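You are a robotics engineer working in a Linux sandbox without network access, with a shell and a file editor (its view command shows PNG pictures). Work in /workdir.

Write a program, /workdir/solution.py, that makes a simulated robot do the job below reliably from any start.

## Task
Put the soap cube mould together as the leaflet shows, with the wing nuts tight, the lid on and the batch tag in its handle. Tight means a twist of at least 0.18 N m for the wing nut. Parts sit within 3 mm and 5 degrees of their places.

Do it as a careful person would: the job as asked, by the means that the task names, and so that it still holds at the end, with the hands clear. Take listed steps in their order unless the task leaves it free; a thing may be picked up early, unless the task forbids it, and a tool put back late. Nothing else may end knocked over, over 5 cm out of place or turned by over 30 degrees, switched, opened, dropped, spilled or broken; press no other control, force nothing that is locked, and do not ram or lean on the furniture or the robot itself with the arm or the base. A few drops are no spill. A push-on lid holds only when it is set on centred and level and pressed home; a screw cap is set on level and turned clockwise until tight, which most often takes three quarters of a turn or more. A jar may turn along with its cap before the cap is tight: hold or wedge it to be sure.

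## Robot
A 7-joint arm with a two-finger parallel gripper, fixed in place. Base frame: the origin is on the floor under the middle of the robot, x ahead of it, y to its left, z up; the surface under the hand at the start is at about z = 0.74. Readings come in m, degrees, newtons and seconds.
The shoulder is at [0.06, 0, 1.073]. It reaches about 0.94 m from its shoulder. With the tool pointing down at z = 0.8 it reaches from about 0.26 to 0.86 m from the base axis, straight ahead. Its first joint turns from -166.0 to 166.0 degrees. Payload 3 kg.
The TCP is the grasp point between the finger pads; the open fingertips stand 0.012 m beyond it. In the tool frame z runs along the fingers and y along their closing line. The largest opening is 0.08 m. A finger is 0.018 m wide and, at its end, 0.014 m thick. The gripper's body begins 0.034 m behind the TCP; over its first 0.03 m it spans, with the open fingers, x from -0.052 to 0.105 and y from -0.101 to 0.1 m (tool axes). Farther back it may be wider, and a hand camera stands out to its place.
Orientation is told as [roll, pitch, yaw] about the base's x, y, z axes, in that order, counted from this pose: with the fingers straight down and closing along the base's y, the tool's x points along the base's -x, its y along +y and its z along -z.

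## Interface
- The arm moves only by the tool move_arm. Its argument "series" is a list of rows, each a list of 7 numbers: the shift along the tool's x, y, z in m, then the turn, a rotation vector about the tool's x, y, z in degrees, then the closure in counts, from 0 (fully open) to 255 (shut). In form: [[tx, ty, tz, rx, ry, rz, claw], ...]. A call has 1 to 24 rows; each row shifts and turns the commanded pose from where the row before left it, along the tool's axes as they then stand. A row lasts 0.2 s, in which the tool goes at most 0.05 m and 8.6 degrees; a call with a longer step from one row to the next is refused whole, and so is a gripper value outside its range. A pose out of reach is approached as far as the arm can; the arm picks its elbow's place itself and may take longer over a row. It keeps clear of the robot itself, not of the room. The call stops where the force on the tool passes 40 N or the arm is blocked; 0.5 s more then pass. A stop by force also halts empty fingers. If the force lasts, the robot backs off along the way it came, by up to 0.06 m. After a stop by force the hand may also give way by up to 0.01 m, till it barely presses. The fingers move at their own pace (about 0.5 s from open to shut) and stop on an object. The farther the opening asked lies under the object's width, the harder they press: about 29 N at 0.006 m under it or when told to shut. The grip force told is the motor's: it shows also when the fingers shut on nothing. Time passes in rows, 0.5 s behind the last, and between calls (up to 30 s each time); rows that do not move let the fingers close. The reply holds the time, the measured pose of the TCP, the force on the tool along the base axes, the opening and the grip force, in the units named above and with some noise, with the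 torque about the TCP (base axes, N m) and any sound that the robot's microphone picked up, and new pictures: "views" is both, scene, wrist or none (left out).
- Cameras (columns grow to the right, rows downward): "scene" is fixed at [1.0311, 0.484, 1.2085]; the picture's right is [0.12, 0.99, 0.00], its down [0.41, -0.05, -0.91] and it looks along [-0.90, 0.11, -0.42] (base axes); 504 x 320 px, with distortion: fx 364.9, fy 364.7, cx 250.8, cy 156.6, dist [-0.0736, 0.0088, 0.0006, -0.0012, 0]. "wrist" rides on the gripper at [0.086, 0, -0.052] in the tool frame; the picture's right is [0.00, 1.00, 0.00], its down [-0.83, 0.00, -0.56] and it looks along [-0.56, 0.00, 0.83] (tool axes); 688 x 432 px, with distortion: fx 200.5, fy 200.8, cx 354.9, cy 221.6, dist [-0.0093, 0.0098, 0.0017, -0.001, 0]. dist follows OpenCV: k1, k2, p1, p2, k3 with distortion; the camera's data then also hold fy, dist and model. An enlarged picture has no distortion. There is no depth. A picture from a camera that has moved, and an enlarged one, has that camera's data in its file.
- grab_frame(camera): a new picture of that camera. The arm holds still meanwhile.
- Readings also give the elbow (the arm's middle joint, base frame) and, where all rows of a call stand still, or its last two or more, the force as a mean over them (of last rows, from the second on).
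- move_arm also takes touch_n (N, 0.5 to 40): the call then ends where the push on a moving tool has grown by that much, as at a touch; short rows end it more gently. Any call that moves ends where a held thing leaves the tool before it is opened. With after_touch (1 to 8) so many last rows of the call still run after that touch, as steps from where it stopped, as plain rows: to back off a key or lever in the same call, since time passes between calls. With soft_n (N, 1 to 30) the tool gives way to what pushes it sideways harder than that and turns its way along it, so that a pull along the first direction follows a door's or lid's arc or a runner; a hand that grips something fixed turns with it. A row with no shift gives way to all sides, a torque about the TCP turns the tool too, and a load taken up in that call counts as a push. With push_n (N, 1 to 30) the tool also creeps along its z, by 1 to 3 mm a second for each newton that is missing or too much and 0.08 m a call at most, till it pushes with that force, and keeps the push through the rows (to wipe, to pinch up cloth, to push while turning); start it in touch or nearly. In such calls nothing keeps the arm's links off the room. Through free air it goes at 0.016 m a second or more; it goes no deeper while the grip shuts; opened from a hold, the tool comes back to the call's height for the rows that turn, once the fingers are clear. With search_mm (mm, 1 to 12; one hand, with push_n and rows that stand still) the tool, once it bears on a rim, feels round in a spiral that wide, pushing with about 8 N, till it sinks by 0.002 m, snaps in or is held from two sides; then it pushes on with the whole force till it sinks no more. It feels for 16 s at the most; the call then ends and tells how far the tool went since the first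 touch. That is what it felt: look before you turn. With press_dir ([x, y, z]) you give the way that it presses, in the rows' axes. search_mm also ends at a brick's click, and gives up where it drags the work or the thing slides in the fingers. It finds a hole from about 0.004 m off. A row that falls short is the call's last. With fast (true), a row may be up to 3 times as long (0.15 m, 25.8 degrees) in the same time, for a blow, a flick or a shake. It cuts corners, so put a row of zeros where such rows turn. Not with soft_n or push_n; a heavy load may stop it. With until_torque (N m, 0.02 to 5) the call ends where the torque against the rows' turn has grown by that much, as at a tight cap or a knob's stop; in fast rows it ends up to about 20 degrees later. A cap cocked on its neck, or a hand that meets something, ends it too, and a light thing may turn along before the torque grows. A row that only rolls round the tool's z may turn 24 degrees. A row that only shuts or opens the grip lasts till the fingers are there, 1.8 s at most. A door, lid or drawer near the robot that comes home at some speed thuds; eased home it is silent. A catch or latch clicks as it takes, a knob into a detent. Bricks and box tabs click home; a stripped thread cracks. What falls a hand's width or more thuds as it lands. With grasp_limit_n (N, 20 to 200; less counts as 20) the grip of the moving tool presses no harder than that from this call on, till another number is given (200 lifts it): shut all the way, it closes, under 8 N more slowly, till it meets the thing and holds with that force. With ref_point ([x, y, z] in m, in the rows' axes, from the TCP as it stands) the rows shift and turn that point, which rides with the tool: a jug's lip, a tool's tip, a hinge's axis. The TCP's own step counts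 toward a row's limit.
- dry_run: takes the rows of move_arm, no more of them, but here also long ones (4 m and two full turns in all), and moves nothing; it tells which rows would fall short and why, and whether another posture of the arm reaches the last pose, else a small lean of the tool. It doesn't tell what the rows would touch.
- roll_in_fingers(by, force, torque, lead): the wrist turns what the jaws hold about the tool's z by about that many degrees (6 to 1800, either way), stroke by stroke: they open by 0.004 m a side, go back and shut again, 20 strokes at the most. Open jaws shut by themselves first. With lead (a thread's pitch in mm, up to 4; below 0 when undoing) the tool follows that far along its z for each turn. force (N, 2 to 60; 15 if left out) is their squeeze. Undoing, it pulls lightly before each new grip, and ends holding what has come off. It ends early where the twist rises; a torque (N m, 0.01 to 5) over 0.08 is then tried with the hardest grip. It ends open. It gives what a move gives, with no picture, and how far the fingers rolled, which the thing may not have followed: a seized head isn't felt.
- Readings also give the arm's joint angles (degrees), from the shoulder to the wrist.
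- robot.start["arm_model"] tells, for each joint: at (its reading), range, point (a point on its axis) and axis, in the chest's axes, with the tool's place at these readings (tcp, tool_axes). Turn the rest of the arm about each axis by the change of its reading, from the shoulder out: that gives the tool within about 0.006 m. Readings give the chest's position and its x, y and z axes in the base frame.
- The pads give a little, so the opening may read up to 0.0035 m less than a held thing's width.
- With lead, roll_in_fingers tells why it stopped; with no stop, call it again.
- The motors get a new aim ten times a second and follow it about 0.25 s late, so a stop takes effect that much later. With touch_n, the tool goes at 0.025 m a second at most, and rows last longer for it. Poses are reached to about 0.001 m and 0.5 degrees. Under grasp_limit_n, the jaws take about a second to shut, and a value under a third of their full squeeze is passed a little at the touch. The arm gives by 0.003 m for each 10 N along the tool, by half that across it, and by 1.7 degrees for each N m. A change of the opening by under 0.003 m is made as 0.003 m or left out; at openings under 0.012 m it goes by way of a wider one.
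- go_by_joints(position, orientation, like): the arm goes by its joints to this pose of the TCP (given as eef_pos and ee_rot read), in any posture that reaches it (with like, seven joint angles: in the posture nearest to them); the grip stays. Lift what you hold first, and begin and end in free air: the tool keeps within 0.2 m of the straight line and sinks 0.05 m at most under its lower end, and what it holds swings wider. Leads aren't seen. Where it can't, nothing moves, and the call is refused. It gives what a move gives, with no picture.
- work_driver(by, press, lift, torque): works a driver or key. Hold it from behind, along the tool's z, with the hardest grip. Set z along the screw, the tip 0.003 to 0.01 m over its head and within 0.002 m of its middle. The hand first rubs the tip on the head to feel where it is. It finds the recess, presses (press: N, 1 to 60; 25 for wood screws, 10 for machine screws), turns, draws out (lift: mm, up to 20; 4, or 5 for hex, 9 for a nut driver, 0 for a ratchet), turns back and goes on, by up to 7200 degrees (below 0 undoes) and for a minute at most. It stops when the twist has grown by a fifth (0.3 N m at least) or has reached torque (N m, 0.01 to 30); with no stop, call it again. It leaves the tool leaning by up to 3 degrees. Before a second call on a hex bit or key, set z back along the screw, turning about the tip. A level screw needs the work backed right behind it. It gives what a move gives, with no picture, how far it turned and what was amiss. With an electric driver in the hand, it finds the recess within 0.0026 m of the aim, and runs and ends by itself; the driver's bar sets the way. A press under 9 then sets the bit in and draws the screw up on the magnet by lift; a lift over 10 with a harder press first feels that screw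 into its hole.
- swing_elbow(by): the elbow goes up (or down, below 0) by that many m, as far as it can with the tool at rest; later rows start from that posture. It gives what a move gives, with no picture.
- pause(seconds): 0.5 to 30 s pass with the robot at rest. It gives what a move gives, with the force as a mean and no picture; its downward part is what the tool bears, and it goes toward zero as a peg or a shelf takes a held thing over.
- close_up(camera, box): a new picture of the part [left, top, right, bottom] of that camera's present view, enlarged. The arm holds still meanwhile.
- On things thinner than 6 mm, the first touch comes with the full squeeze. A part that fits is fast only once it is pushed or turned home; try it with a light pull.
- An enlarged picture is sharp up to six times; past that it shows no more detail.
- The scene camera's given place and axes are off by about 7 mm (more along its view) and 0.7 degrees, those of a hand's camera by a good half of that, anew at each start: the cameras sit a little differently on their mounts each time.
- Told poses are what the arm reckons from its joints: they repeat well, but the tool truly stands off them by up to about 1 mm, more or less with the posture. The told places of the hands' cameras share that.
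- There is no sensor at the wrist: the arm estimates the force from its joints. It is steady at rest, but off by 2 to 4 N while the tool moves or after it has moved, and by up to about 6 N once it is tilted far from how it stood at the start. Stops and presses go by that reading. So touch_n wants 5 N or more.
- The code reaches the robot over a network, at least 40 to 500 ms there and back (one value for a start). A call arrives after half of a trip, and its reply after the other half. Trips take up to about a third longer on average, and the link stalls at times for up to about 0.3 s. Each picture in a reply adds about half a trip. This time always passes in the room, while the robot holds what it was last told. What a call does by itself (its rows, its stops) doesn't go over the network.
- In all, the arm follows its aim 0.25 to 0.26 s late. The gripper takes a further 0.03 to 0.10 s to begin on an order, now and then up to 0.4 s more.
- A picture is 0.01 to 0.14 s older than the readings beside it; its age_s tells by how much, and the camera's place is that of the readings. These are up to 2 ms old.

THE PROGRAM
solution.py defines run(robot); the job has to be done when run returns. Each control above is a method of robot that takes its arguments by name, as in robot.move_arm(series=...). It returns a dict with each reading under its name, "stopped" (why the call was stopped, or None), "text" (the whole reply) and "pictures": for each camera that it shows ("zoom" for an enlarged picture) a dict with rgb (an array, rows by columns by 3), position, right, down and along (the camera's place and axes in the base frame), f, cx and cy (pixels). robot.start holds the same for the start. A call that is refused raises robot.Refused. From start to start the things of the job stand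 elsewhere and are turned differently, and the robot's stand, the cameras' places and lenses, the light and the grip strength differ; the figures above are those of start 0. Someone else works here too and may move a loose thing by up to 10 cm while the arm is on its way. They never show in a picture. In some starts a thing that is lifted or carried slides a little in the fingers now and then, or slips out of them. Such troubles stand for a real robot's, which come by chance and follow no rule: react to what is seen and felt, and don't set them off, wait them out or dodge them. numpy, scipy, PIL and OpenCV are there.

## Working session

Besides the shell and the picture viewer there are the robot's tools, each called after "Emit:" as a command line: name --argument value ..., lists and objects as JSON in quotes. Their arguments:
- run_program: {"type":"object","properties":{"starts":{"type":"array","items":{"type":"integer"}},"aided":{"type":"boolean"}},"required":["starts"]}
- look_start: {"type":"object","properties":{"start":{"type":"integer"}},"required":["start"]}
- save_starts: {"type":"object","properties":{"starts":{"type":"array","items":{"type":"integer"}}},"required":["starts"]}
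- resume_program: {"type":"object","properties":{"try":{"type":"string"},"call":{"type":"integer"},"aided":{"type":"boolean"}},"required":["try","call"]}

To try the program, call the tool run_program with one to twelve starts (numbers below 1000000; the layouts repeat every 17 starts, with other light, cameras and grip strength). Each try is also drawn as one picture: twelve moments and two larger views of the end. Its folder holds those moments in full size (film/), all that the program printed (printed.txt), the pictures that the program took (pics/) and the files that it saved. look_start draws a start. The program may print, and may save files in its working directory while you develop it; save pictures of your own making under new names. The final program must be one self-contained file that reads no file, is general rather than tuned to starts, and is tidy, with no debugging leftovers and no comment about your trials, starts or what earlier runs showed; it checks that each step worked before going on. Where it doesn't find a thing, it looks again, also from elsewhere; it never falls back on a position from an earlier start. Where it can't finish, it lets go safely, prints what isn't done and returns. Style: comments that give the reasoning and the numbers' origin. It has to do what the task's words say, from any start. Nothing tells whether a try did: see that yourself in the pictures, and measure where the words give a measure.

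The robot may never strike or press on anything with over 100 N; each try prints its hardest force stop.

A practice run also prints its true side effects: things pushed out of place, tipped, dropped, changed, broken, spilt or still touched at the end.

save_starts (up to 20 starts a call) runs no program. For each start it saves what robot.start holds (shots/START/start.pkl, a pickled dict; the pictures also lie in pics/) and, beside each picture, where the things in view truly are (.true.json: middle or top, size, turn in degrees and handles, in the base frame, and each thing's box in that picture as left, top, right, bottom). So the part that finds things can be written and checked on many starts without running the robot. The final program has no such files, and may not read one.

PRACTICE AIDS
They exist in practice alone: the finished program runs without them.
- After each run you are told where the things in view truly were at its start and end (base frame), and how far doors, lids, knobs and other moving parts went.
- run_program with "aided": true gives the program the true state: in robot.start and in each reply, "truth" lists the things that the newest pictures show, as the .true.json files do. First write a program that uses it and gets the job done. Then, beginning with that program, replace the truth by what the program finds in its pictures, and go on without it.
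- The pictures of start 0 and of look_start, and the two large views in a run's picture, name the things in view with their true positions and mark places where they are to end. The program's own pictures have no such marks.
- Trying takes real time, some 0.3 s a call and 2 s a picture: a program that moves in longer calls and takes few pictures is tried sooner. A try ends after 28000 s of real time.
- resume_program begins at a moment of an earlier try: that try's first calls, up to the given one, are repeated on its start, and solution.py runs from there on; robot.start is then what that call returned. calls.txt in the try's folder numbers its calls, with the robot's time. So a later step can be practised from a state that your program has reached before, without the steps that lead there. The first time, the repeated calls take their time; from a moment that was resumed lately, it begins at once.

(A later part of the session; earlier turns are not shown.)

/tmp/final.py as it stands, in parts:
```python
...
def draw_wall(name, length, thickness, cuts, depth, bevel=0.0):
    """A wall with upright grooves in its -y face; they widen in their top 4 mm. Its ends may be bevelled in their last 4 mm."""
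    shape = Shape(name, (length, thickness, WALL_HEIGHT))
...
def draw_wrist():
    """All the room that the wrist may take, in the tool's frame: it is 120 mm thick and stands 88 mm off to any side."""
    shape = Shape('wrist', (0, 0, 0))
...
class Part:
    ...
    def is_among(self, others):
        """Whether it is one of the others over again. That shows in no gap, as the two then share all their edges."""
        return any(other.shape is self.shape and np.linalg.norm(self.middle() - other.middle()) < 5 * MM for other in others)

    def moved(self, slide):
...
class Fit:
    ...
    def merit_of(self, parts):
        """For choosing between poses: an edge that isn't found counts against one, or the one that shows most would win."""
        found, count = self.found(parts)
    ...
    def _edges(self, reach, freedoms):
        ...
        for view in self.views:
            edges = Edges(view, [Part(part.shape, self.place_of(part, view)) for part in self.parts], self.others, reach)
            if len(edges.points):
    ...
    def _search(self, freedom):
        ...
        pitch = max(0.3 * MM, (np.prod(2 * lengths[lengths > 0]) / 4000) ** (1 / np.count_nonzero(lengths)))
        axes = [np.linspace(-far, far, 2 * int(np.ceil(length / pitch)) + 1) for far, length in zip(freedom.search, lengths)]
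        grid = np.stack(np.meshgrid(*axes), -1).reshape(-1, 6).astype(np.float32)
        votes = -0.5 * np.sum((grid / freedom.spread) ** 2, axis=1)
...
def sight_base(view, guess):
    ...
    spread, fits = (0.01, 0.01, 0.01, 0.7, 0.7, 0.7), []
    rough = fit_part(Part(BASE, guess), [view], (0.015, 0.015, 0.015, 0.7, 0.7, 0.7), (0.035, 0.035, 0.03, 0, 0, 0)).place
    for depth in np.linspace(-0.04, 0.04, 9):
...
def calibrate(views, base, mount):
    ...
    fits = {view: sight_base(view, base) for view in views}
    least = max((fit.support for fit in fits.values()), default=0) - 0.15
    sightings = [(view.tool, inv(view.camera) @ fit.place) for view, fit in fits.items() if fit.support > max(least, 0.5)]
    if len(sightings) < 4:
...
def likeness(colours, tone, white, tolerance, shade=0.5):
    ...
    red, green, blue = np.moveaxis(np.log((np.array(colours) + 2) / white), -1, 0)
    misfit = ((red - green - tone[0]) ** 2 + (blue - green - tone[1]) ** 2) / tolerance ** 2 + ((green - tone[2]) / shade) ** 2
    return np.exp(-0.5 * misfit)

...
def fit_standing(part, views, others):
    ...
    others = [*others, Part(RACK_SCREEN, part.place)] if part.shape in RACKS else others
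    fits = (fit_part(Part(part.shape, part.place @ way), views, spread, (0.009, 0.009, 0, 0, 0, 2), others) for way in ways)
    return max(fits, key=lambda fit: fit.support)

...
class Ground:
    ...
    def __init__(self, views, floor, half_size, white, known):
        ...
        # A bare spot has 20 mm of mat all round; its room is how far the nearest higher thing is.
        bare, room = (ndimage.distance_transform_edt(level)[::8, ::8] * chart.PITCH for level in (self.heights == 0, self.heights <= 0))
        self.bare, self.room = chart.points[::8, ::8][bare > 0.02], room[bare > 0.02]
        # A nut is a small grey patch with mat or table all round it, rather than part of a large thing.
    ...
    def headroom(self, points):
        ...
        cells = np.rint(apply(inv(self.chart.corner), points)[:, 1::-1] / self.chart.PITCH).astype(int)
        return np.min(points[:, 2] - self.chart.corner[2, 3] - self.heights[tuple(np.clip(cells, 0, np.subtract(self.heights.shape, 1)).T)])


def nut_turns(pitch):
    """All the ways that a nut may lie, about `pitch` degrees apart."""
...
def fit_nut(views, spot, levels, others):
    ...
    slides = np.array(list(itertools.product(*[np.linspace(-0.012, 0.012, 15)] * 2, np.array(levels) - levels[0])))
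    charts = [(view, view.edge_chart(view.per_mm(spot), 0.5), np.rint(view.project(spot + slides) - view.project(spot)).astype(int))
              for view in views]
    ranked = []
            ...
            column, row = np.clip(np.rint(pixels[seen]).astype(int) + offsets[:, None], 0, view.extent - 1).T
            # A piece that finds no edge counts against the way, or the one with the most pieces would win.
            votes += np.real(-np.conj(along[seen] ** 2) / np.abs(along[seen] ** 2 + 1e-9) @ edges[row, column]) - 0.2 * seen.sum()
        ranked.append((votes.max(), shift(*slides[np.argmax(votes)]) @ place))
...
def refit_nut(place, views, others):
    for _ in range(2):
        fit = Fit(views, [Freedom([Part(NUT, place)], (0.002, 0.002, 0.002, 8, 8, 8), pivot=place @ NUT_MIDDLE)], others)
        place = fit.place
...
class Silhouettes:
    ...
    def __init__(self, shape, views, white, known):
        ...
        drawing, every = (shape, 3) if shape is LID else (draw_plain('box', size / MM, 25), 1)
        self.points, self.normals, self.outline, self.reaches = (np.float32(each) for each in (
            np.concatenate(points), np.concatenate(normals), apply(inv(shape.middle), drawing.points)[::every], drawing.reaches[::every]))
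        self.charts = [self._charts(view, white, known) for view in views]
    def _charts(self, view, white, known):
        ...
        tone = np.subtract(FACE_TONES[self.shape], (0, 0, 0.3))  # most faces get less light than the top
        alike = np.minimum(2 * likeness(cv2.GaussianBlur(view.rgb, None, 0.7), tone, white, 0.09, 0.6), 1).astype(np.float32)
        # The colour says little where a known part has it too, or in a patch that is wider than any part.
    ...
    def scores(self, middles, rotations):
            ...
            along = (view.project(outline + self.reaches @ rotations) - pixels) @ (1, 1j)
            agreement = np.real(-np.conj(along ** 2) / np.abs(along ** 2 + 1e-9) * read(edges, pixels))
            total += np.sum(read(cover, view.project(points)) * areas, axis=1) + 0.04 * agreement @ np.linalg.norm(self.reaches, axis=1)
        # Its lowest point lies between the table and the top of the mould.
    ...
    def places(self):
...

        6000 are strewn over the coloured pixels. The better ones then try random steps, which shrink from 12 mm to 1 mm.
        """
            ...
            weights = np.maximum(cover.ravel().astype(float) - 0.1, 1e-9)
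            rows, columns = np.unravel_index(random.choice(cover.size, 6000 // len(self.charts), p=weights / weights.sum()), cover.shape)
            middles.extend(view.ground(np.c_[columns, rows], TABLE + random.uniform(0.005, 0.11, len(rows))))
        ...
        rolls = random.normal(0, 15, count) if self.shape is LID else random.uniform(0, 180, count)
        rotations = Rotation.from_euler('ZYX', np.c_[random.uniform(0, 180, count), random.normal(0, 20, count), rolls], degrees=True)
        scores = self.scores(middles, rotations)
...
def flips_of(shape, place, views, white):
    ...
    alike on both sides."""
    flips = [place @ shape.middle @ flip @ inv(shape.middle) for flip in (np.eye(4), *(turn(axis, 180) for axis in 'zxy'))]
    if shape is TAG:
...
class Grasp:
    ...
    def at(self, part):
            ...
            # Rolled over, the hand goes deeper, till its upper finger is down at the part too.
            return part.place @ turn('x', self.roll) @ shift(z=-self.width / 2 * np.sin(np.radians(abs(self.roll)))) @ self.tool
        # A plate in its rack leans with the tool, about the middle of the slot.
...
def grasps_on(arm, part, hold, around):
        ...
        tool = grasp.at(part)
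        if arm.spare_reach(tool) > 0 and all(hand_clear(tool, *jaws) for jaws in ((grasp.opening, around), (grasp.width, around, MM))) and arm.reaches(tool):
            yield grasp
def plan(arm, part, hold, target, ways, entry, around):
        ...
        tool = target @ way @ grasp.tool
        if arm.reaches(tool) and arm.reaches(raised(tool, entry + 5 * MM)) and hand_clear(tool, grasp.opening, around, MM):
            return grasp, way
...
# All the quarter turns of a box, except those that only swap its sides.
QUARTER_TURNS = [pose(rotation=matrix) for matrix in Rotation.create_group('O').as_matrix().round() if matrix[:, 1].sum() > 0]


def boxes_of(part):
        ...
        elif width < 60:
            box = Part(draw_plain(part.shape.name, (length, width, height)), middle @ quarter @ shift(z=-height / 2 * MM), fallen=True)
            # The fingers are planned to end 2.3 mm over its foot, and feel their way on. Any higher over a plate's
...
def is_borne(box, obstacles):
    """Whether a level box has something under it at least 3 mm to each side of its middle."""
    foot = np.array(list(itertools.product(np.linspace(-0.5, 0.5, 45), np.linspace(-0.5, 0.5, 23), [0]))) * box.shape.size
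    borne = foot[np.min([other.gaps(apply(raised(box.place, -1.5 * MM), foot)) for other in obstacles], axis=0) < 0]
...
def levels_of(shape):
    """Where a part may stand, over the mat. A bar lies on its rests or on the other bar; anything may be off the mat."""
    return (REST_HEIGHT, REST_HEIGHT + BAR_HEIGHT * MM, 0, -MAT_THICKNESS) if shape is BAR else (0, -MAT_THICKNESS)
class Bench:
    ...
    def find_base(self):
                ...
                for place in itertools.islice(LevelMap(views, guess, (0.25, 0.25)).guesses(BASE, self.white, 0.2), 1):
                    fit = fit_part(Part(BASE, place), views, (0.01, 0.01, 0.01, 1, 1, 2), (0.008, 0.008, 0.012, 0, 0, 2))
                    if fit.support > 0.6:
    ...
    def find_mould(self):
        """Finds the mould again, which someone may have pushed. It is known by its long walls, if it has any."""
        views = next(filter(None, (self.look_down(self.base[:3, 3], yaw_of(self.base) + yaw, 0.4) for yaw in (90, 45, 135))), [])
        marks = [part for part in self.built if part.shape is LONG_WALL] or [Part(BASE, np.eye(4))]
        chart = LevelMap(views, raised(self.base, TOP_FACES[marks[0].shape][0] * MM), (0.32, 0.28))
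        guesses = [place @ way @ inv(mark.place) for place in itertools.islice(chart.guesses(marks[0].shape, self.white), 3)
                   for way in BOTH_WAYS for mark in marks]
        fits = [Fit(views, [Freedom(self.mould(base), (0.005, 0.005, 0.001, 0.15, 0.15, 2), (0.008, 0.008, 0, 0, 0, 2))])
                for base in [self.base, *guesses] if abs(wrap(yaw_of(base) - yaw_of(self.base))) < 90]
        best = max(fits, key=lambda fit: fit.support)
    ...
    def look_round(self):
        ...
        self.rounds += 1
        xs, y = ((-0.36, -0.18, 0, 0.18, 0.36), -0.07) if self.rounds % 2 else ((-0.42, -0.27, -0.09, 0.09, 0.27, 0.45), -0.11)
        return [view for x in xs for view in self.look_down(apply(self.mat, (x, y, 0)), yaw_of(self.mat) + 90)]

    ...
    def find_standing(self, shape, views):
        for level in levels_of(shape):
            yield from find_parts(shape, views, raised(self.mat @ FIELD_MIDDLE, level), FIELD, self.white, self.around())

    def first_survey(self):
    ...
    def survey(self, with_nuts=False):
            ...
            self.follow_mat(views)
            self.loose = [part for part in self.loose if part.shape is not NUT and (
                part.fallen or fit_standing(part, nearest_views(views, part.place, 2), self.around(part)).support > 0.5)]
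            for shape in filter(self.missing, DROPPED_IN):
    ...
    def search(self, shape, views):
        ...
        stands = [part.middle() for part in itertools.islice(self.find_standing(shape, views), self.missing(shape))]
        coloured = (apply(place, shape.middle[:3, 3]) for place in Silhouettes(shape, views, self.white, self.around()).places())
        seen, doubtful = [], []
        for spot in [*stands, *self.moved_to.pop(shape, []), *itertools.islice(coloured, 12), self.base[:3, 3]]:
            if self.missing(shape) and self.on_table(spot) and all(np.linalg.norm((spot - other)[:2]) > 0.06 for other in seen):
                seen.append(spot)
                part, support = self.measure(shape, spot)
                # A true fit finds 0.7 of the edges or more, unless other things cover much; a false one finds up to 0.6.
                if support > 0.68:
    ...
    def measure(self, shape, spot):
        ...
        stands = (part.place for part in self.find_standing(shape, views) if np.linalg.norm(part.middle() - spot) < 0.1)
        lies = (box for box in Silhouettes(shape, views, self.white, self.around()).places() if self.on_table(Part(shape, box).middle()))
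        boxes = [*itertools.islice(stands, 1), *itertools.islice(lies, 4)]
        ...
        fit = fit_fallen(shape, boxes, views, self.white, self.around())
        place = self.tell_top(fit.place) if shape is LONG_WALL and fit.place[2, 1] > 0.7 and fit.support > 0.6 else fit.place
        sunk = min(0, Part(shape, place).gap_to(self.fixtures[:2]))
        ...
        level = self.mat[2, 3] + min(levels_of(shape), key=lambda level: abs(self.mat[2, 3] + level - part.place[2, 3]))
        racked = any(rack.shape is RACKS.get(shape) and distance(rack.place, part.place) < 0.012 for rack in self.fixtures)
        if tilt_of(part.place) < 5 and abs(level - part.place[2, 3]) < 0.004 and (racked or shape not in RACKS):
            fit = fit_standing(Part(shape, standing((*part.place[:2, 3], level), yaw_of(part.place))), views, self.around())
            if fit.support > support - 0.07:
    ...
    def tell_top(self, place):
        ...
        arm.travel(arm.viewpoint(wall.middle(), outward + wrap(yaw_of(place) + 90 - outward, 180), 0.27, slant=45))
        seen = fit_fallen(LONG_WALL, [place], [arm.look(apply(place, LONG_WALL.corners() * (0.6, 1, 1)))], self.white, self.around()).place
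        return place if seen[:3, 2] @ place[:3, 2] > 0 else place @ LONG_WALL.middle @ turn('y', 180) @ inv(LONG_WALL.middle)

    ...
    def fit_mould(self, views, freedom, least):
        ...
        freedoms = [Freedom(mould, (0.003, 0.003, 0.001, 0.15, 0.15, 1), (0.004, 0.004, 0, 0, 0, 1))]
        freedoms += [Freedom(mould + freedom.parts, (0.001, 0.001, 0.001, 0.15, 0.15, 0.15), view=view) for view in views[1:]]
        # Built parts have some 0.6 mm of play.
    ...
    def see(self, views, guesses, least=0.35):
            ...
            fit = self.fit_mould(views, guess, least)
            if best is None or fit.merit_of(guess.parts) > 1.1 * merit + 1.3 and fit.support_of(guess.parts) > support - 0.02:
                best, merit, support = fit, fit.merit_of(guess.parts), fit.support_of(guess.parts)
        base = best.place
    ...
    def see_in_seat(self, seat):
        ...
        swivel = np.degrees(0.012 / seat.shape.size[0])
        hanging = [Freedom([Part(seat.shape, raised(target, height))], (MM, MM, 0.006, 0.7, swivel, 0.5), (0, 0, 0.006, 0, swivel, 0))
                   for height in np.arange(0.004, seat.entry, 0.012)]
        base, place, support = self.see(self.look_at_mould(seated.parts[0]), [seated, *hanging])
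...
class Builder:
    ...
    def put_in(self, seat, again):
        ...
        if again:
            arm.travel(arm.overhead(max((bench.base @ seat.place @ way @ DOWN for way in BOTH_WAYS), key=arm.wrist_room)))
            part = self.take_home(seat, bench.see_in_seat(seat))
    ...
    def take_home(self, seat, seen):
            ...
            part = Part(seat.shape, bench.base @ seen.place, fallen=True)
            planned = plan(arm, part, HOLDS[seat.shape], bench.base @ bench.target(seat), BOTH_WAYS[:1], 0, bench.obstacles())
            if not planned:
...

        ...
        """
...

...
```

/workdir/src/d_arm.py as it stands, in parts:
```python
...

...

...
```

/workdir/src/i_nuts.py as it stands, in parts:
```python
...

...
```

```bash
cd /workdir && cat > dev/lint.py <<'E'
"lint.py FILE: unused names, attributes, locals and arguments"
import ast,sys,collections,builtins
src=open(sys.argv[1]).read(); T=ast.parse(src)
loads=collections.Counter(n.id for n in ast.walk(T) if isinstance(n,ast.Name) and isinstance(n.ctx,ast.Load))
attrs=collections.Counter(n.attr for n in ast.walk(T) if isinstance(n,ast.Attribute) and isinstance(n.ctx,ast.Load))
top=set()
for n in T.body:
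    if isinstance(n,(ast.FunctionDef,ast.ClassDef)): names=[n.name]
    elif isinstance(n,ast.Assign): names=[m.id for t in n.targets for m in ast.walk(t) if isinstance(m,ast.Name)]
    elif isinstance(n,(ast.Import,ast.ImportFrom)): names=[a.asname or a.name for a in n.names]
    else: names=[]
    top|=set(names)
    for x in names:
        if not loads[x] and x!='run': print('unused top',x)
    if isinstance(n,ast.ClassDef):
        for m in n.body:
            ms=[m.name] if isinstance(m,ast.FunctionDef) else [k.id for t in m.targets for k in ast.walk(t) if isinstance(k,ast.Name)] if isinstance(m,ast.Assign) else []
            for x in ms:
                if not attrs[x] and not loads[x] and x!='__init__': print('unused member',n.name,x)
for n in ast.walk(T):
    if isinstance(n,ast.Attribute) and isinstance(n.ctx,ast.Store) and not attrs[n.attr]: print('unused attr',n.attr,n.lineno)
def check(f,outer):
    l={m.id for m in ast.walk(f) if isinstance(m,ast.Name) and isinstance(m.ctx,ast.Load)}
    s={m.id for m in ast.walk(f) if isinstance(m,ast.Name) and isinstance(m.ctx,ast.Store)}|{a.arg for m in ast.walk(f) if isinstance(m,ast.arguments) for a in m.args+[x for x in (m.vararg,m.kwarg) if x]}|{m.name for m in ast.walk(f) if isinstance(m,(ast.FunctionDef,ast.ExceptHandler)) and m is not f and m.name}
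    for x in s-l-{'_','self'}: print('unused local',f.name,x)
    for x in l-s-top-set(dir(builtins)): print('UNDEFINED',f.name,x)
for n in T.body:
    for f in ([n] if isinstance(n,ast.FunctionDef) else [m for m in n.body if isinstance(m,ast.FunctionDef)] if isinstance(n,ast.ClassDef) else []): check(f,top)
E
python3 dev/lint.py /tmp/final.py; grep -n "dbg" /tmp/final.py; grep -n "doubt" src/*.py dev/*.py | cut -c1-150 | head -20
```

```text
unused attr reply 766
unused attr force 764
unused attr torque 764
unused attr joints 765
unused attr doubt 667
UNDEFINED move speed
src/c_vision.py:265:        for freedom, step, doubt in zip(self.freedoms, change.reshape(-1, 6), np.diag(np.linalg.inv(normal)).reshape(-1, 6)):
src/c_vision.py:266:            freedom.step, freedom.doubt = to_step(from_step(freedom.step) @ from_step(step)), np.sqrt(doubt)
src/g_bench.py:172:        seen, doubtful = [], []
src/g_bench.py:181:                    doubtful.append((support, part))
src/g_bench.py:182:        if doubtful and self.missing(shape):
src/g_bench.py:183:            self.loose.append(max(doubtful, key=lambda entry: entry[0])[1])
src/h_build.py:21:        self.doubted = set()  # the kinds of part that seemed shifted, and have been searched for since
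src/h_build.py:232:        shifted = fit.cross_support < 0.66 and part.shape not in self.doubted
src/h_build.py:234:            self.doubted.add(part.shape)
dev/t4.py:10:        print(sh.name,i,mmdeg(f.step),mmdeg(f.doubt),round(f.support,2),f.count,round(time.time()-t,2))
dev/t9.py:5:    g=again(f,**k); print(nm,mmdeg(g.step),mmdeg(g.doubt),round(g.support,3),g.count,'held in base',(inv(g.place)@H)[:3,3]*1e3)
```

```bash
cd /workdir && python3 - <<'E'
exec(open('/workdir/dev/sub.py').read())
sub('src/b_shapes.py',
('''    """A wall with upright grooves in its -y face; they widen in their top 4 mm. Its ends may be bevelled in their last 4 mm."""''',
 '''    """A wall with upright grooves in its -y face, which widen in their top 4 mm. Its ends may be bevelled below."""'''),
('''    """All the room that the wrist may take, in the tool's frame: it is 120 mm thick and stands 88 mm off to any side."""''',
 '''    """All the room that the wrist may take, in the tool's frame: it is 120 mm thick and 88 mm off to any side."""'''),
('''        return any(other.shape is self.shape and np.linalg.norm(self.middle() - other.middle()) < 5 * MM for other in others)''',
 '''        return any(other.shape is self.shape and np.linalg.norm(self.middle() - other.middle()) < 5 * MM
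                   for other in others)'''))
sub('src/c_vision.py',
('''        """For choosing between poses: an edge that isn't found counts against one, or the one that shows most would win."""''',
 '''        """For choosing between poses: a missing edge counts against one, or the one that shows most would win."""'''),
('''            edges = Edges(view, [Part(part.shape, self.place_of(part, view)) for part in self.parts], self.others, reach)''',
 '''            parts = [Part(part.shape, self.place_of(part, view)) for part in self.parts]
            edges = Edges(view, parts, self.others, reach)'''),
('''        axes = [np.linspace(-far, far, 2 * int(np.ceil(length / pitch)) + 1) for far, length in zip(freedom.search, lengths)]''',
 '''        axes = [np.linspace(-far, far, 2 * int(np.ceil(length / pitch)) + 1)
                for far, length in zip(freedom.search, lengths)]'''),
('''        for freedom, step, doubt in zip(self.freedoms, change.reshape(-1, 6), np.diag(np.linalg.inv(normal)).reshape(-1, 6)):
            freedom.step, freedom.doubt = to_step(from_step(freedom.step) @ from_step(step)), np.sqrt(doubt)''',
 '''        for freedom, step in zip(self.freedoms, change.reshape(-1, 6)):
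            freedom.step = to_step(from_step(freedom.step) @ from_step(step))'''),
('''    rough = fit_part(Part(BASE, guess), [view], (0.015, 0.015, 0.015, 0.7, 0.7, 0.7), (0.035, 0.035, 0.03, 0, 0, 0)).place''',
 '''    rough = fit_part(Part(BASE, guess), [view], spread=(0.015, 0.015, 0.015, 0.7, 0.7, 0.7),
                     search=(0.035, 0.035, 0.03, 0, 0, 0)).place'''),
('''    least = max((fit.support for fit in fits.values()), default=0) - 0.15
    sightings = [(view.tool, inv(view.camera) @ fit.place) for view, fit in fits.items() if fit.support > max(least, 0.5)]''',
 '''    least = max([0.5, *(fit.support - 0.15 for fit in fits.values())])
    sightings = [(view.tool, inv(view.camera) @ fit.place) for view, fit in fits.items() if fit.support > least]'''))
sub('src/d_arm.py',
('''        self.force, self.torque = np.array(reply['wrist_force']), np.array(reply['wrist_torque'])
        self.opening, self.joints = reply['gripper_width'], np.array(reply['joint angles'])
        self.reply = reply
''','''        self.opening = reply['gripper_width']
'''),
('''        return all(part.gaps(apply(tool, hand)).min() > 0 and part.gaps(apply(tool, wrist)).min() > 0.09 for part in self.surroundings)''',
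 '''        return all(part.gaps(apply(tool, hand)).min() > 0 and part.gaps(apply(tool, wrist)).min() > 0.09
                   for part in self.surroundings)'''),
('''        return not barred and self.spare_reach(tool) > 2.5 * MM and self.has_room(tool) and self.posture(tool) is not None''',
 '''        return (not barred and self.spare_reach(tool) > 2.5 * MM and self.has_room(tool)
                and self.posture(tool) is not None)'''),
('''        orientation = Rotation.from_matrix((target @ DOWN)[:3, :3]).as_euler('xyz', degrees=True)
''','''        orientation = Rotation.from_matrix((target @ DOWN)[:3, :3]).as_euler('xyz', degrees=True).tolist()
'''),
('''orientation=orientation.tolist(), **posture)''','''orientation=orientation, **posture)'''))
sub('src/e_find.py',
('''    misfit = ((red - green - tone[0]) ** 2 + (blue - green - tone[1]) ** 2) / tolerance ** 2 + ((green - tone[2]) / shade) ** 2
    return np.exp(-0.5 * misfit)''',
 '''    off_hue = ((red - green - tone[0]) ** 2 + (blue - green - tone[1]) ** 2) / tolerance ** 2
    return np.exp(-0.5 * (off_hue + ((green - tone[2]) / shade) ** 2))'''),
('''    fits = (fit_part(Part(part.shape, part.place @ way), views, spread, (0.009, 0.009, 0, 0, 0, 2), others) for way in ways)''',
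 '''    fits = (fit_part(Part(part.shape, part.place @ way), views, spread, (0.009, 0.009, 0, 0, 0, 2), others)
            for way in ways)'''),
('''        bare, room = (ndimage.distance_transform_edt(level)[::8, ::8] * chart.PITCH for level in (self.heights == 0, self.heights <= 0))''',
 '''        bare, room = (ndimage.distance_transform_edt(level)[::8, ::8] * chart.PITCH
                      for level in (self.heights == 0, self.heights <= 0))'''),
('''        return np.min(points[:, 2] - self.chart.corner[2, 3] - self.heights[tuple(np.clip(cells, 0, np.subtract(self.heights.shape, 1)).T)])''',
 '''        rows, columns = np.clip(cells, 0, np.subtract(self.heights.shape, 1)).T
        return np.min(points[:, 2] - self.chart.corner[2, 3] - self.heights[rows, columns])'''),
('''    charts = [(view, view.edge_chart(view.per_mm(spot), 0.5), np.rint(view.project(spot + slides) - view.project(spot)).astype(int))
              for view in views]''',
 '''    charts = [(view, view.edge_chart(view.per_mm(spot), 0.5),
               np.rint(view.project(spot + slides) - view.project(spot)).astype(int)) for view in views]'''),
('''            # A piece that finds no edge counts against the way, or the one with the most pieces would win.
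            votes += np.real(-np.conj(along[seen] ** 2) / np.abs(along[seen] ** 2 + 1e-9) @ edges[row, column]) - 0.2 * seen.sum()''',
 '''            # A piece that finds no edge counts against the way, or the one with the most pieces would win.
            votes += np.real(step_across(along[seen]) @ edges[row, column]) - 0.2 * seen.sum()'''),
('''        fit = Fit(views, [Freedom([Part(NUT, place)], (0.002, 0.002, 0.002, 8, 8, 8), pivot=place @ NUT_MIDDLE)], others)''',
 '''        freedom = Freedom([Part(NUT, place)], (0.002, 0.002, 0.002, 8, 8, 8), pivot=place @ NUT_MIDDLE)
        fit = Fit(views, [freedom], others)'''),
('''def nut_turns(pitch):''','''def step_across(along):
    """The factor that makes an edge chart give 1 for a clear edge in this direction (a complex number of px)."""
    return -np.conj(along ** 2) / np.abs(along ** 2 + 1e-9)


def nut_turns(pitch):'''))
sub('src/e_lying.py',
('''        self.points, self.normals, self.outline, self.reaches = (np.float32(each) for each in (
            np.concatenate(points), np.concatenate(normals), apply(inv(shape.middle), drawing.points)[::every], drawing.reaches[::every]))''',
 '''        self.points, self.normals = np.float32(np.concatenate(points)), np.float32(np.concatenate(normals))
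        self.outline = np.float32(apply(inv(shape.middle), drawing.points)[::every])
        self.reaches = np.float32(drawing.reaches[::every])'''),
('''        alike = np.minimum(2 * likeness(cv2.GaussianBlur(view.rgb, None, 0.7), tone, white, 0.09, 0.6), 1).astype(np.float32)''',
 '''        colours = cv2.GaussianBlur(view.rgb, None, 0.7)
        alike = np.minimum(2 * likeness(colours, tone, white, 0.09, 0.6), 1).astype(np.float32)'''),
('''            agreement = np.real(-np.conj(along ** 2) / np.abs(along ** 2 + 1e-9) * read(edges, pixels))
            total += np.sum(read(cover, view.project(points)) * areas, axis=1) + 0.04 * agreement @ np.linalg.norm(self.reaches, axis=1)''',
 '''            agreement = np.real(step_across(along) * read(edges, pixels))
            total += (np.sum(read(cover, view.project(points)) * areas, axis=1)
                      + 0.04 * agreement @ np.linalg.norm(self.reaches, axis=1))'''),
('''        6000 are strewn over the coloured pixels. The better ones then try random steps, which shrink from 12 mm to 1 mm.''',
 '''        6000 are strewn over the coloured pixels. The better ones then try random steps, which shrink from 12 to 1 mm.'''),
('''            rows, columns = np.unravel_index(random.choice(cover.size, 6000 // len(self.charts), p=weights / weights.sum()), cover.shape)''',
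 '''            chosen = random.choice(cover.size, 6000 // len(self.charts), p=weights / weights.sum())
            rows, columns = np.unravel_index(chosen, cover.shape)'''),
('''        rotations = Rotation.from_euler('ZYX', np.c_[random.uniform(0, 180, count), random.normal(0, 20, count), rolls], degrees=True)''',
 '''        yaws, pitches = random.uniform(0, 180, count), random.normal(0, 20, count)
        rotations = Rotation.from_euler('ZYX', np.c_[yaws, pitches, rolls], degrees=True)'''),
('''    flips = [place @ shape.middle @ flip @ inv(shape.middle) for flip in (np.eye(4), *(turn(axis, 180) for axis in 'zxy'))]''',
 '''    half_turns = np.eye(4), *(turn(axis, 180) for axis in 'zxy')
    flips = [place @ shape.middle @ half_turn @ inv(shape.middle) for half_turn in half_turns]'''))
sub('src/f_plan.py',
('''            return part.place @ turn('x', self.roll) @ shift(z=-self.width / 2 * np.sin(np.radians(abs(self.roll)))) @ self.tool''',
 '''            deeper = self.width / 2 * np.sin(np.radians(abs(self.roll)))
            return part.place @ turn('x', self.roll) @ shift(z=-deeper) @ self.tool'''),
('''        if arm.spare_reach(tool) > 0 and all(hand_clear(tool, *jaws) for jaws in ((grasp.opening, around), (grasp.width, around, MM))) and arm.reaches(tool):''',
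 '''        if (arm.spare_reach(tool) > 0 and hand_clear(tool, grasp.opening, around)
                and hand_clear(tool, grasp.width, around, MM) and arm.reaches(tool)):'''),
('''        if arm.reaches(tool) and arm.reaches(raised(tool, entry + 5 * MM)) and hand_clear(tool, grasp.opening, around, MM):''',
 '''        if (arm.reaches(tool) and arm.reaches(raised(tool, entry + 5 * MM))
                and hand_clear(tool, grasp.opening, around, MM)):'''),
('''QUARTER_TURNS = [pose(rotation=matrix) for matrix in Rotation.create_group('O').as_matrix().round() if matrix[:, 1].sum() > 0]''',
 '''QUARTER_TURNS = [pose(rotation=matrix) for matrix in Rotation.create_group('O').as_matrix().round()
                 if matrix[:, 1].sum() > 0]'''),
('''            box = Part(draw_plain(part.shape.name, (length, width, height)), middle @ quarter @ shift(z=-height / 2 * MM), fallen=True)''',
 '''            foot = middle @ quarter @ shift(z=-height / 2 * MM)
            box = Part(draw_plain(part.shape.name, (length, width, height)), foot, fallen=True)'''),
('''    foot = np.array(list(itertools.product(np.linspace(-0.5, 0.5, 45), np.linspace(-0.5, 0.5, 23), [0]))) * box.shape.size''',
 '''    grid = itertools.product(np.linspace(-0.5, 0.5, 45), np.linspace(-0.5, 0.5, 23), [0])
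    foot = np.array(list(grid)) * box.shape.size'''))
sub('src/g_bench.py',
('''    """Where a part may stand, over the mat. A bar lies on its rests or on the other bar; anything may be off the mat."""''',
 '''    """Where a part may stand, over the mat. A bar lies on its rests or on the other bar; any may be off the mat."""'''),
('''                    fit = fit_part(Part(BASE, place), views, (0.01, 0.01, 0.01, 1, 1, 2), (0.008, 0.008, 0.012, 0, 0, 2))''',
 '''                    fit = fit_part(Part(BASE, place), views, spread=(0.01, 0.01, 0.01, 1, 1, 2),
                                   search=(0.008, 0.008, 0.012, 0, 0, 2))'''),
('''        views = next(filter(None, (self.look_down(self.base[:3, 3], yaw_of(self.base) + yaw, 0.4) for yaw in (90, 45, 135))), [])''',
 '''        looks = (self.look_down(self.base[:3, 3], yaw_of(self.base) + yaw, 0.4) for yaw in (90, 45, 135))
        views = next(filter(None, looks), [])'''),
('''        guesses = [place @ way @ inv(mark.place) for place in itertools.islice(chart.guesses(marks[0].shape, self.white), 3)
                   for way in BOTH_WAYS for mark in marks]
        fits = [Fit(views, [Freedom(self.mould(base), (0.005, 0.005, 0.001, 0.15, 0.15, 2), (0.008, 0.008, 0, 0, 0, 2))])
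''','''        places = itertools.islice(chart.guesses(marks[0].shape, self.white), 3)
        guesses = [place @ way @ inv(mark.place) for place in places for way in BOTH_WAYS for mark in marks]
        spread, search = (0.005, 0.005, 0.001, 0.15, 0.15, 2), (0.008, 0.008, 0, 0, 0, 2)
        fits = [Fit(views, [Freedom(self.mould(base), spread, search)])
'''),
('''        xs, y = ((-0.36, -0.18, 0, 0.18, 0.36), -0.07) if self.rounds % 2 else ((-0.42, -0.27, -0.09, 0.09, 0.27, 0.45), -0.11)
''','''        if self.rounds % 2:
            xs, y = (-0.36, -0.18, 0, 0.18, 0.36), -0.07
        else:
            xs, y = (-0.42, -0.27, -0.09, 0.09, 0.27, 0.45), -0.11
'''),
('''            yield from find_parts(shape, views, raised(self.mat @ FIELD_MIDDLE, level), FIELD, self.white, self.around())
''','''            floor = raised(self.mat @ FIELD_MIDDLE, level)
            yield from find_parts(shape, views, floor, FIELD, self.white, self.around())

    def find_lying(self, shape, views):
        """The boxes in which a part may lie any way round, the likeliest first."""
        yield from Silhouettes(shape, views, self.white, self.around()).places()

    def is_still_there(self, part, views):
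        return part.fallen or fit_standing(part, nearest_views(views, part.place, 2), self.around(part)).support > 0.5
'''),
('''            self.loose = [part for part in self.loose if part.shape is not NUT and (
                part.fallen or fit_standing(part, nearest_views(views, part.place, 2), self.around(part)).support > 0.5)]''',
 '''            self.loose = [part for part in self.loose if part.shape is not NUT and self.is_still_there(part, views)]'''),
('''        coloured = (apply(place, shape.middle[:3, 3]) for place in Silhouettes(shape, views, self.white, self.around()).places())''',
 '''        coloured = (Part(shape, box).middle() for box in self.find_lying(shape, views))'''),
('''            if self.missing(shape) and self.on_table(spot) and all(np.linalg.norm((spot - other)[:2]) > 0.06 for other in seen):''',
 '''            unseen = all(np.linalg.norm((spot - other)[:2]) > 0.06 for other in seen)
            if unseen and self.missing(shape) and self.on_table(spot):'''),
('''                # A true fit finds 0.7 of the edges or more, unless other things cover much; a false one finds up to 0.6.''',
 '''                # A true fit finds 0.7 of the edges or more, unless other things cover much; a false one up to 0.6.'''),
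('''        lies = (box for box in Silhouettes(shape, views, self.white, self.around()).places() if self.on_table(Part(shape, box).middle()))''',
 '''        lies = (box for box in self.find_lying(shape, views) if self.on_table(Part(shape, box).middle()))'''),
('''        place = self.tell_top(fit.place) if shape is LONG_WALL and fit.place[2, 1] > 0.7 and fit.support > 0.6 else fit.place''',
 '''        on_grooves = shape is LONG_WALL and fit.place[2, 1] > 0.7 and fit.support > 0.6
        place = self.tell_top(fit.place) if on_grooves else fit.place'''),
('''        racked = any(rack.shape is RACKS.get(shape) and distance(rack.place, part.place) < 0.012 for rack in self.fixtures)''',
 '''        racked = any(rack.shape is RACKS.get(shape) and distance(rack.place, part.place) < 0.012
                     for rack in self.fixtures)'''),
('''            fit = fit_standing(Part(shape, standing((*part.place[:2, 3], level), yaw_of(part.place))), views, self.around())''',
 '''            foot = standing((*part.place[:2, 3], level), yaw_of(part.place))
            fit = fit_standing(Part(shape, foot), views, self.around())'''),
('''        seen = fit_fallen(LONG_WALL, [place], [arm.look(apply(place, LONG_WALL.corners() * (0.6, 1, 1)))], self.white, self.around()).place''',
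 '''        view = arm.look(apply(place, LONG_WALL.corners() * (0.6, 1, 1)))
        seen = fit_fallen(LONG_WALL, [place], [view], self.white, self.around()).place'''),
('''        return place if seen[:3, 2] @ place[:3, 2] > 0 else place @ LONG_WALL.middle @ turn('y', 180) @ inv(LONG_WALL.middle)''',
 '''        flipped = place @ LONG_WALL.middle @ turn('y', 180) @ inv(LONG_WALL.middle)
        return place if seen[:3, 2] @ place[:3, 2] > 0 else flipped'''),
('''        freedoms += [Freedom(mould + freedom.parts, (0.001, 0.001, 0.001, 0.15, 0.15, 0.15), view=view) for view in views[1:]]''',
 '''        freedoms += [Freedom(mould + freedom.parts, (MM, MM, MM, 0.15, 0.15, 0.15), view=view) for view in views[1:]]'''),
('''            if best is None or fit.merit_of(guess.parts) > 1.1 * merit + 1.3 and fit.support_of(guess.parts) > support - 0.02:
                best, merit, support = fit, fit.merit_of(guess.parts), fit.support_of(guess.parts)''',
 '''            its_merit, its_support = fit.merit_of(guess.parts), fit.support_of(guess.parts)
            if best is None or its_merit > 1.1 * merit + 1.3 and its_support > support - 0.02:
                best, merit, support = fit, its_merit, its_support'''),
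('''        hanging = [Freedom([Part(seat.shape, raised(target, height))], (MM, MM, 0.006, 0.7, swivel, 0.5), (0, 0, 0.006, 0, swivel, 0))
''','''        spread, search = (MM, MM, 0.006, 0.7, swivel, 0.5), (0, 0, 0.006, 0, swivel, 0)
        hanging = [Freedom([Part(seat.shape, raised(target, height))], spread, search)
'''))
sub('src/h_build.py',
('''            arm.travel(arm.overhead(max((bench.base @ seat.place @ way @ DOWN for way in BOTH_WAYS), key=arm.wrist_room)))''',
 '''            at_seat = max((bench.base @ seat.place @ way @ DOWN for way in BOTH_WAYS), key=arm.wrist_room)
            arm.travel(arm.overhead(at_seat))'''),
('''            planned = plan(arm, part, HOLDS[seat.shape], bench.base @ bench.target(seat), BOTH_WAYS[:1], 0, bench.obstacles())''',
 '''            target = bench.base @ bench.target(seat)
            planned = plan(arm, part, HOLDS[seat.shape], target, BOTH_WAYS[:1], 0, bench.obstacles())'''),
('''            """The upper of two goes first, then a fallen one, then one that needs no turning round, then the nearest."""''',
 '''            """The upper of two goes first, then a fallen one, then one that needn't turn round, then the nearest."""'''),
('''        moves = 0
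        while not (planned := plan(self.arm, part, HOLDS[seat.shape], target, seat.ways, seat.entry, bench.obstacles())):''',
 '''        hold, moves = HOLDS[seat.shape], 0
        while not (planned := plan(self.arm, part, hold, target, seat.ways, seat.entry, bench.obstacles())):'''),
('''        return self.insert(seat, way, *bench.bring(seat.shape, inv(grasp.tool), raised(bench.target(seat), seat.entry + 0.02) @ way))''',
 '''        over_seat = raised(bench.target(seat), seat.entry + 0.02) @ way
        return self.insert(seat, way, *bench.bring(seat.shape, inv(grasp.tool), over_seat))'''),
('''        Returns the part as a box, the grasp, the tool's pose for setting it down, and whether it is then to be slid out.''',
 '''        Returns the part as a box, the grasp, the tool's pose for setting it down, and whether it is then slid out.'''),
('''            if planned := plan(self.arm, box, hold, target, BOTH_WAYS[:1] if on_face else BOTH_WAYS, 0.03, bench.obstacles()):''',
 '''            ways = BOTH_WAYS[:1] if on_face else BOTH_WAYS
            if planned := plan(self.arm, box, hold, target, ways, 0.03, bench.obstacles()):'''),
('''        """The shortest slide that leaves a part level with room for a grasp, and the tool's pose for pressing on its top."""''',
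 '''        """The shortest slide that leaves a part level with room for a grasp, and the tool's pose on its top."""'''),
('''        _, box, hold = next(boxes_of(part))
''','''        _, box, hold = next(boxes_of(part))
        plain_hold = hold._replace(highers=hold.highers[-1:], rolls=(0,))
'''),
('''hold._replace(highers=hold.highers[-1:], rolls=(0,)), obstacles)))''','''plain_hold, obstacles)))'''),
('''                    if all(hand_clear(shift(*slide) @ tool, 0, obstacles, MM) for slide in slides) and arm.reaches(shift(*slides[-1]) @ tool):''',
 '''                    path = [shift(*slide) @ tool for slide in slides]
                    if all(hand_clear(each, 0, obstacles, MM) for each in path) and arm.reaches(path[-1]):'''),
('''        """A last look, from over everything and from beside the part: seen edge on, a plate doesn't show where it ends."""''',
 '''        """A last look, from over everything and beside the part: seen edge on, a plate doesn't show where it ends."""'''),
('''        lookouts = (shift(*side * part.place[:3, 1]) @ raised(tool, self.bench.mat[2, 3] + 0.13 - tool[2, 3]) for side in (-0.05, 0.05))
        arm.travel(arm.within_reach(min(lookouts, key=lambda pose: abs(arm.spare_reach(pose) - arm.EASY_SPARE))), tool)''',
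 '''        above = raised(tool, self.bench.mat[2, 3] + 0.13 - tool[2, 3])
        lookouts = (shift(*side * part.place[:3, 1]) @ above for side in (-0.05, 0.05))
        arm.travel(arm.within_reach(min(lookouts, key=lambda each: abs(arm.spare_reach(each) - arm.EASY_SPARE))), tool)'''),
('''        if part.fallen and any(part.moved((0, 0, z)).gap_to(self.bench.mould()) < -2 * MM for z in np.arange(0.015, 0.06, 0.004)):''',
 '''        on_way_up = (part.moved((0, 0, z)) for z in np.arange(0.015, 0.06, 0.004))
        if part.fallen and any(lifted.gap_to(self.bench.mould()) < -2 * MM for lifted in on_way_up):'''),
('''            """How low the part can go, if fingers that reach past its foot are to stay clear of what it will stand on."""''',
 '''            """How low the part can go, if fingers that reach past its foot are to keep off what it will stand on."""'''),
('''                arm.move(*(tool_over(seat.ledge + z * MM, np.add(nudge, (x, y, 0))) for x, y, z in self.ZIGZAG), speed=0.007, rest=1)''',
 '''                zigzag = (tool_over(seat.ledge + z * MM, np.add(nudge, (x, y, 0))) for x, y, z in self.ZIGZAG)
                arm.move(*zigzag, speed=0.007, rest=1)'''))
sub('src/i_nuts.py',
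('''            self.tool = self.tool @ shift(z=min(0, depths[np.abs(sideways) < FINGER_SIDE].min(initial=1) + 8 * MM - FINGER_END))''',
 '''            nearest = depths[np.abs(sideways) < FINGER_SIDE].min(initial=1)
            self.tool = self.tool @ shift(z=min(0, nearest + 8 * MM - FINGER_END))'''),
('''        return max((tool for tool in tools if self.fits_there(tool, WING_SPAN, nut, True)), key=self.arm.wrist_room, default=None)''',
 '''        fitting = (tool for tool in tools if self.fits_there(tool, WING_SPAN, nut, full_depth=True))
        return max(fitting, key=self.arm.wrist_room, default=None)'''),
('''            second_best = grasp.on_hub != (tilt_of(nut.place) < 5)
            return 0.7 * miss(*choice) + 9 * max(miss(*choice) - 25, 0) + grasp.pitch + 0.6 * abs(back) + 10 * second_best''',
 '''            missed, second_best = miss(grasp, back), grasp.on_hub != (tilt_of(nut.place) < 5)
            return 0.7 * missed + 9 * max(missed - 25, 0) + grasp.pitch + 0.6 * abs(back) + 10 * second_best'''),
('''        grasps += [grasp for askew in (0, 10, -10, 20, -20, 30, -30, 45, -45, 60, -60, 75, -75, 90) for grasp in nut_grasps(nut, askew)]''',
 '''        grasps += [grasp for askew in ASKEWS for grasp in nut_grasps(nut, askew)]'''),
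('''SWINGS = (0, 30, -30, 60, -60, 90, -90, 120, -120, 150, -150, 180)
''','''# The turns that the plans try, the smallest first: of a carried nut, and of the jaws against a nut.
SWINGS = (0, 30, -30, 60, -60, 90, -90, 120, -120, 150, -150, 180)
ASKEWS = (0, 10, -10, 20, -20, 30, -30, 45, -45, 60, -60, 75, -75, 90)
'''),
('''            if all(self.fits_there(tool, then.width, nut) for tool in later) and self.fits_there(carried @ grasp.tool, grasp.width, nut):''',
 '''            if (all(self.fits_there(tool, then.width, nut) for tool in later)
                    and self.fits_there(carried @ grasp.tool, grasp.width, nut)):'''),
('''                bench.built.append(Part(NUT, standing(seat.place[:3, 3], yaw_of(inv(bench.base) @ nut.place)), seat.place))''',
 '''                place = standing(seat.place[:3, 3], yaw_of(inv(bench.base) @ nut.place))
                bench.built.append(Part(NUT, place, seat.place))'''))
r=open('dev/rec.py').read()
if '_ar=' not in r:
    r=r.replace("_vi=View.__init__","""_ar=Arm._read
def _r(self,reply):
    self.force,self.torque,self.joints,self.reply=np.array(reply['wrist_force']),np.array(reply['wrist_torque']),np.array(reply['joint angles']),reply
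    return _ar(self,reply)
Arm._read=_r
_vi=View.__init__""")
    open('dev/rec.py','w').write(r)
E
python3 dev/build.py --final && cp solution.py /tmp/final.py && python3 dev/build.py && python3 dev/lint.py /tmp/final.py; awk 'length($0)>120 {print NR": "$0}' /tmp/final.py; wc /tmp/final.py; cat dev/sub.py
```

```text
UNDEFINED move speed
  2508  17098 136156 /tmp/final.py
def sub(p,*pairs):
    s=open('/workdir/'+p).read()
    for a,b in pairs:
        assert s.count(a)==1,(p,a[:70],s.count(a))
        s=s.replace(a,b)
    open('/workdir/'+p,'w').write(s)
```

```bash
cd /workdir && cp -r src src_065 && tail -c 300 solution.py
```

```text
p in bench.built],loose=[(p.shape.name,p.place) for p in bench.loose],fallen=[p.fallen for p in bench.loose],fixtures=[(p.shape.name,p.shape.size,p.place) for p in bench.fixtures],left=len(todo),claw=arm.claw))
    _pk.dump(_STATES,open('states.pkl','wb')); return _QUIET
_STATES={}; _QUIET=object()
```

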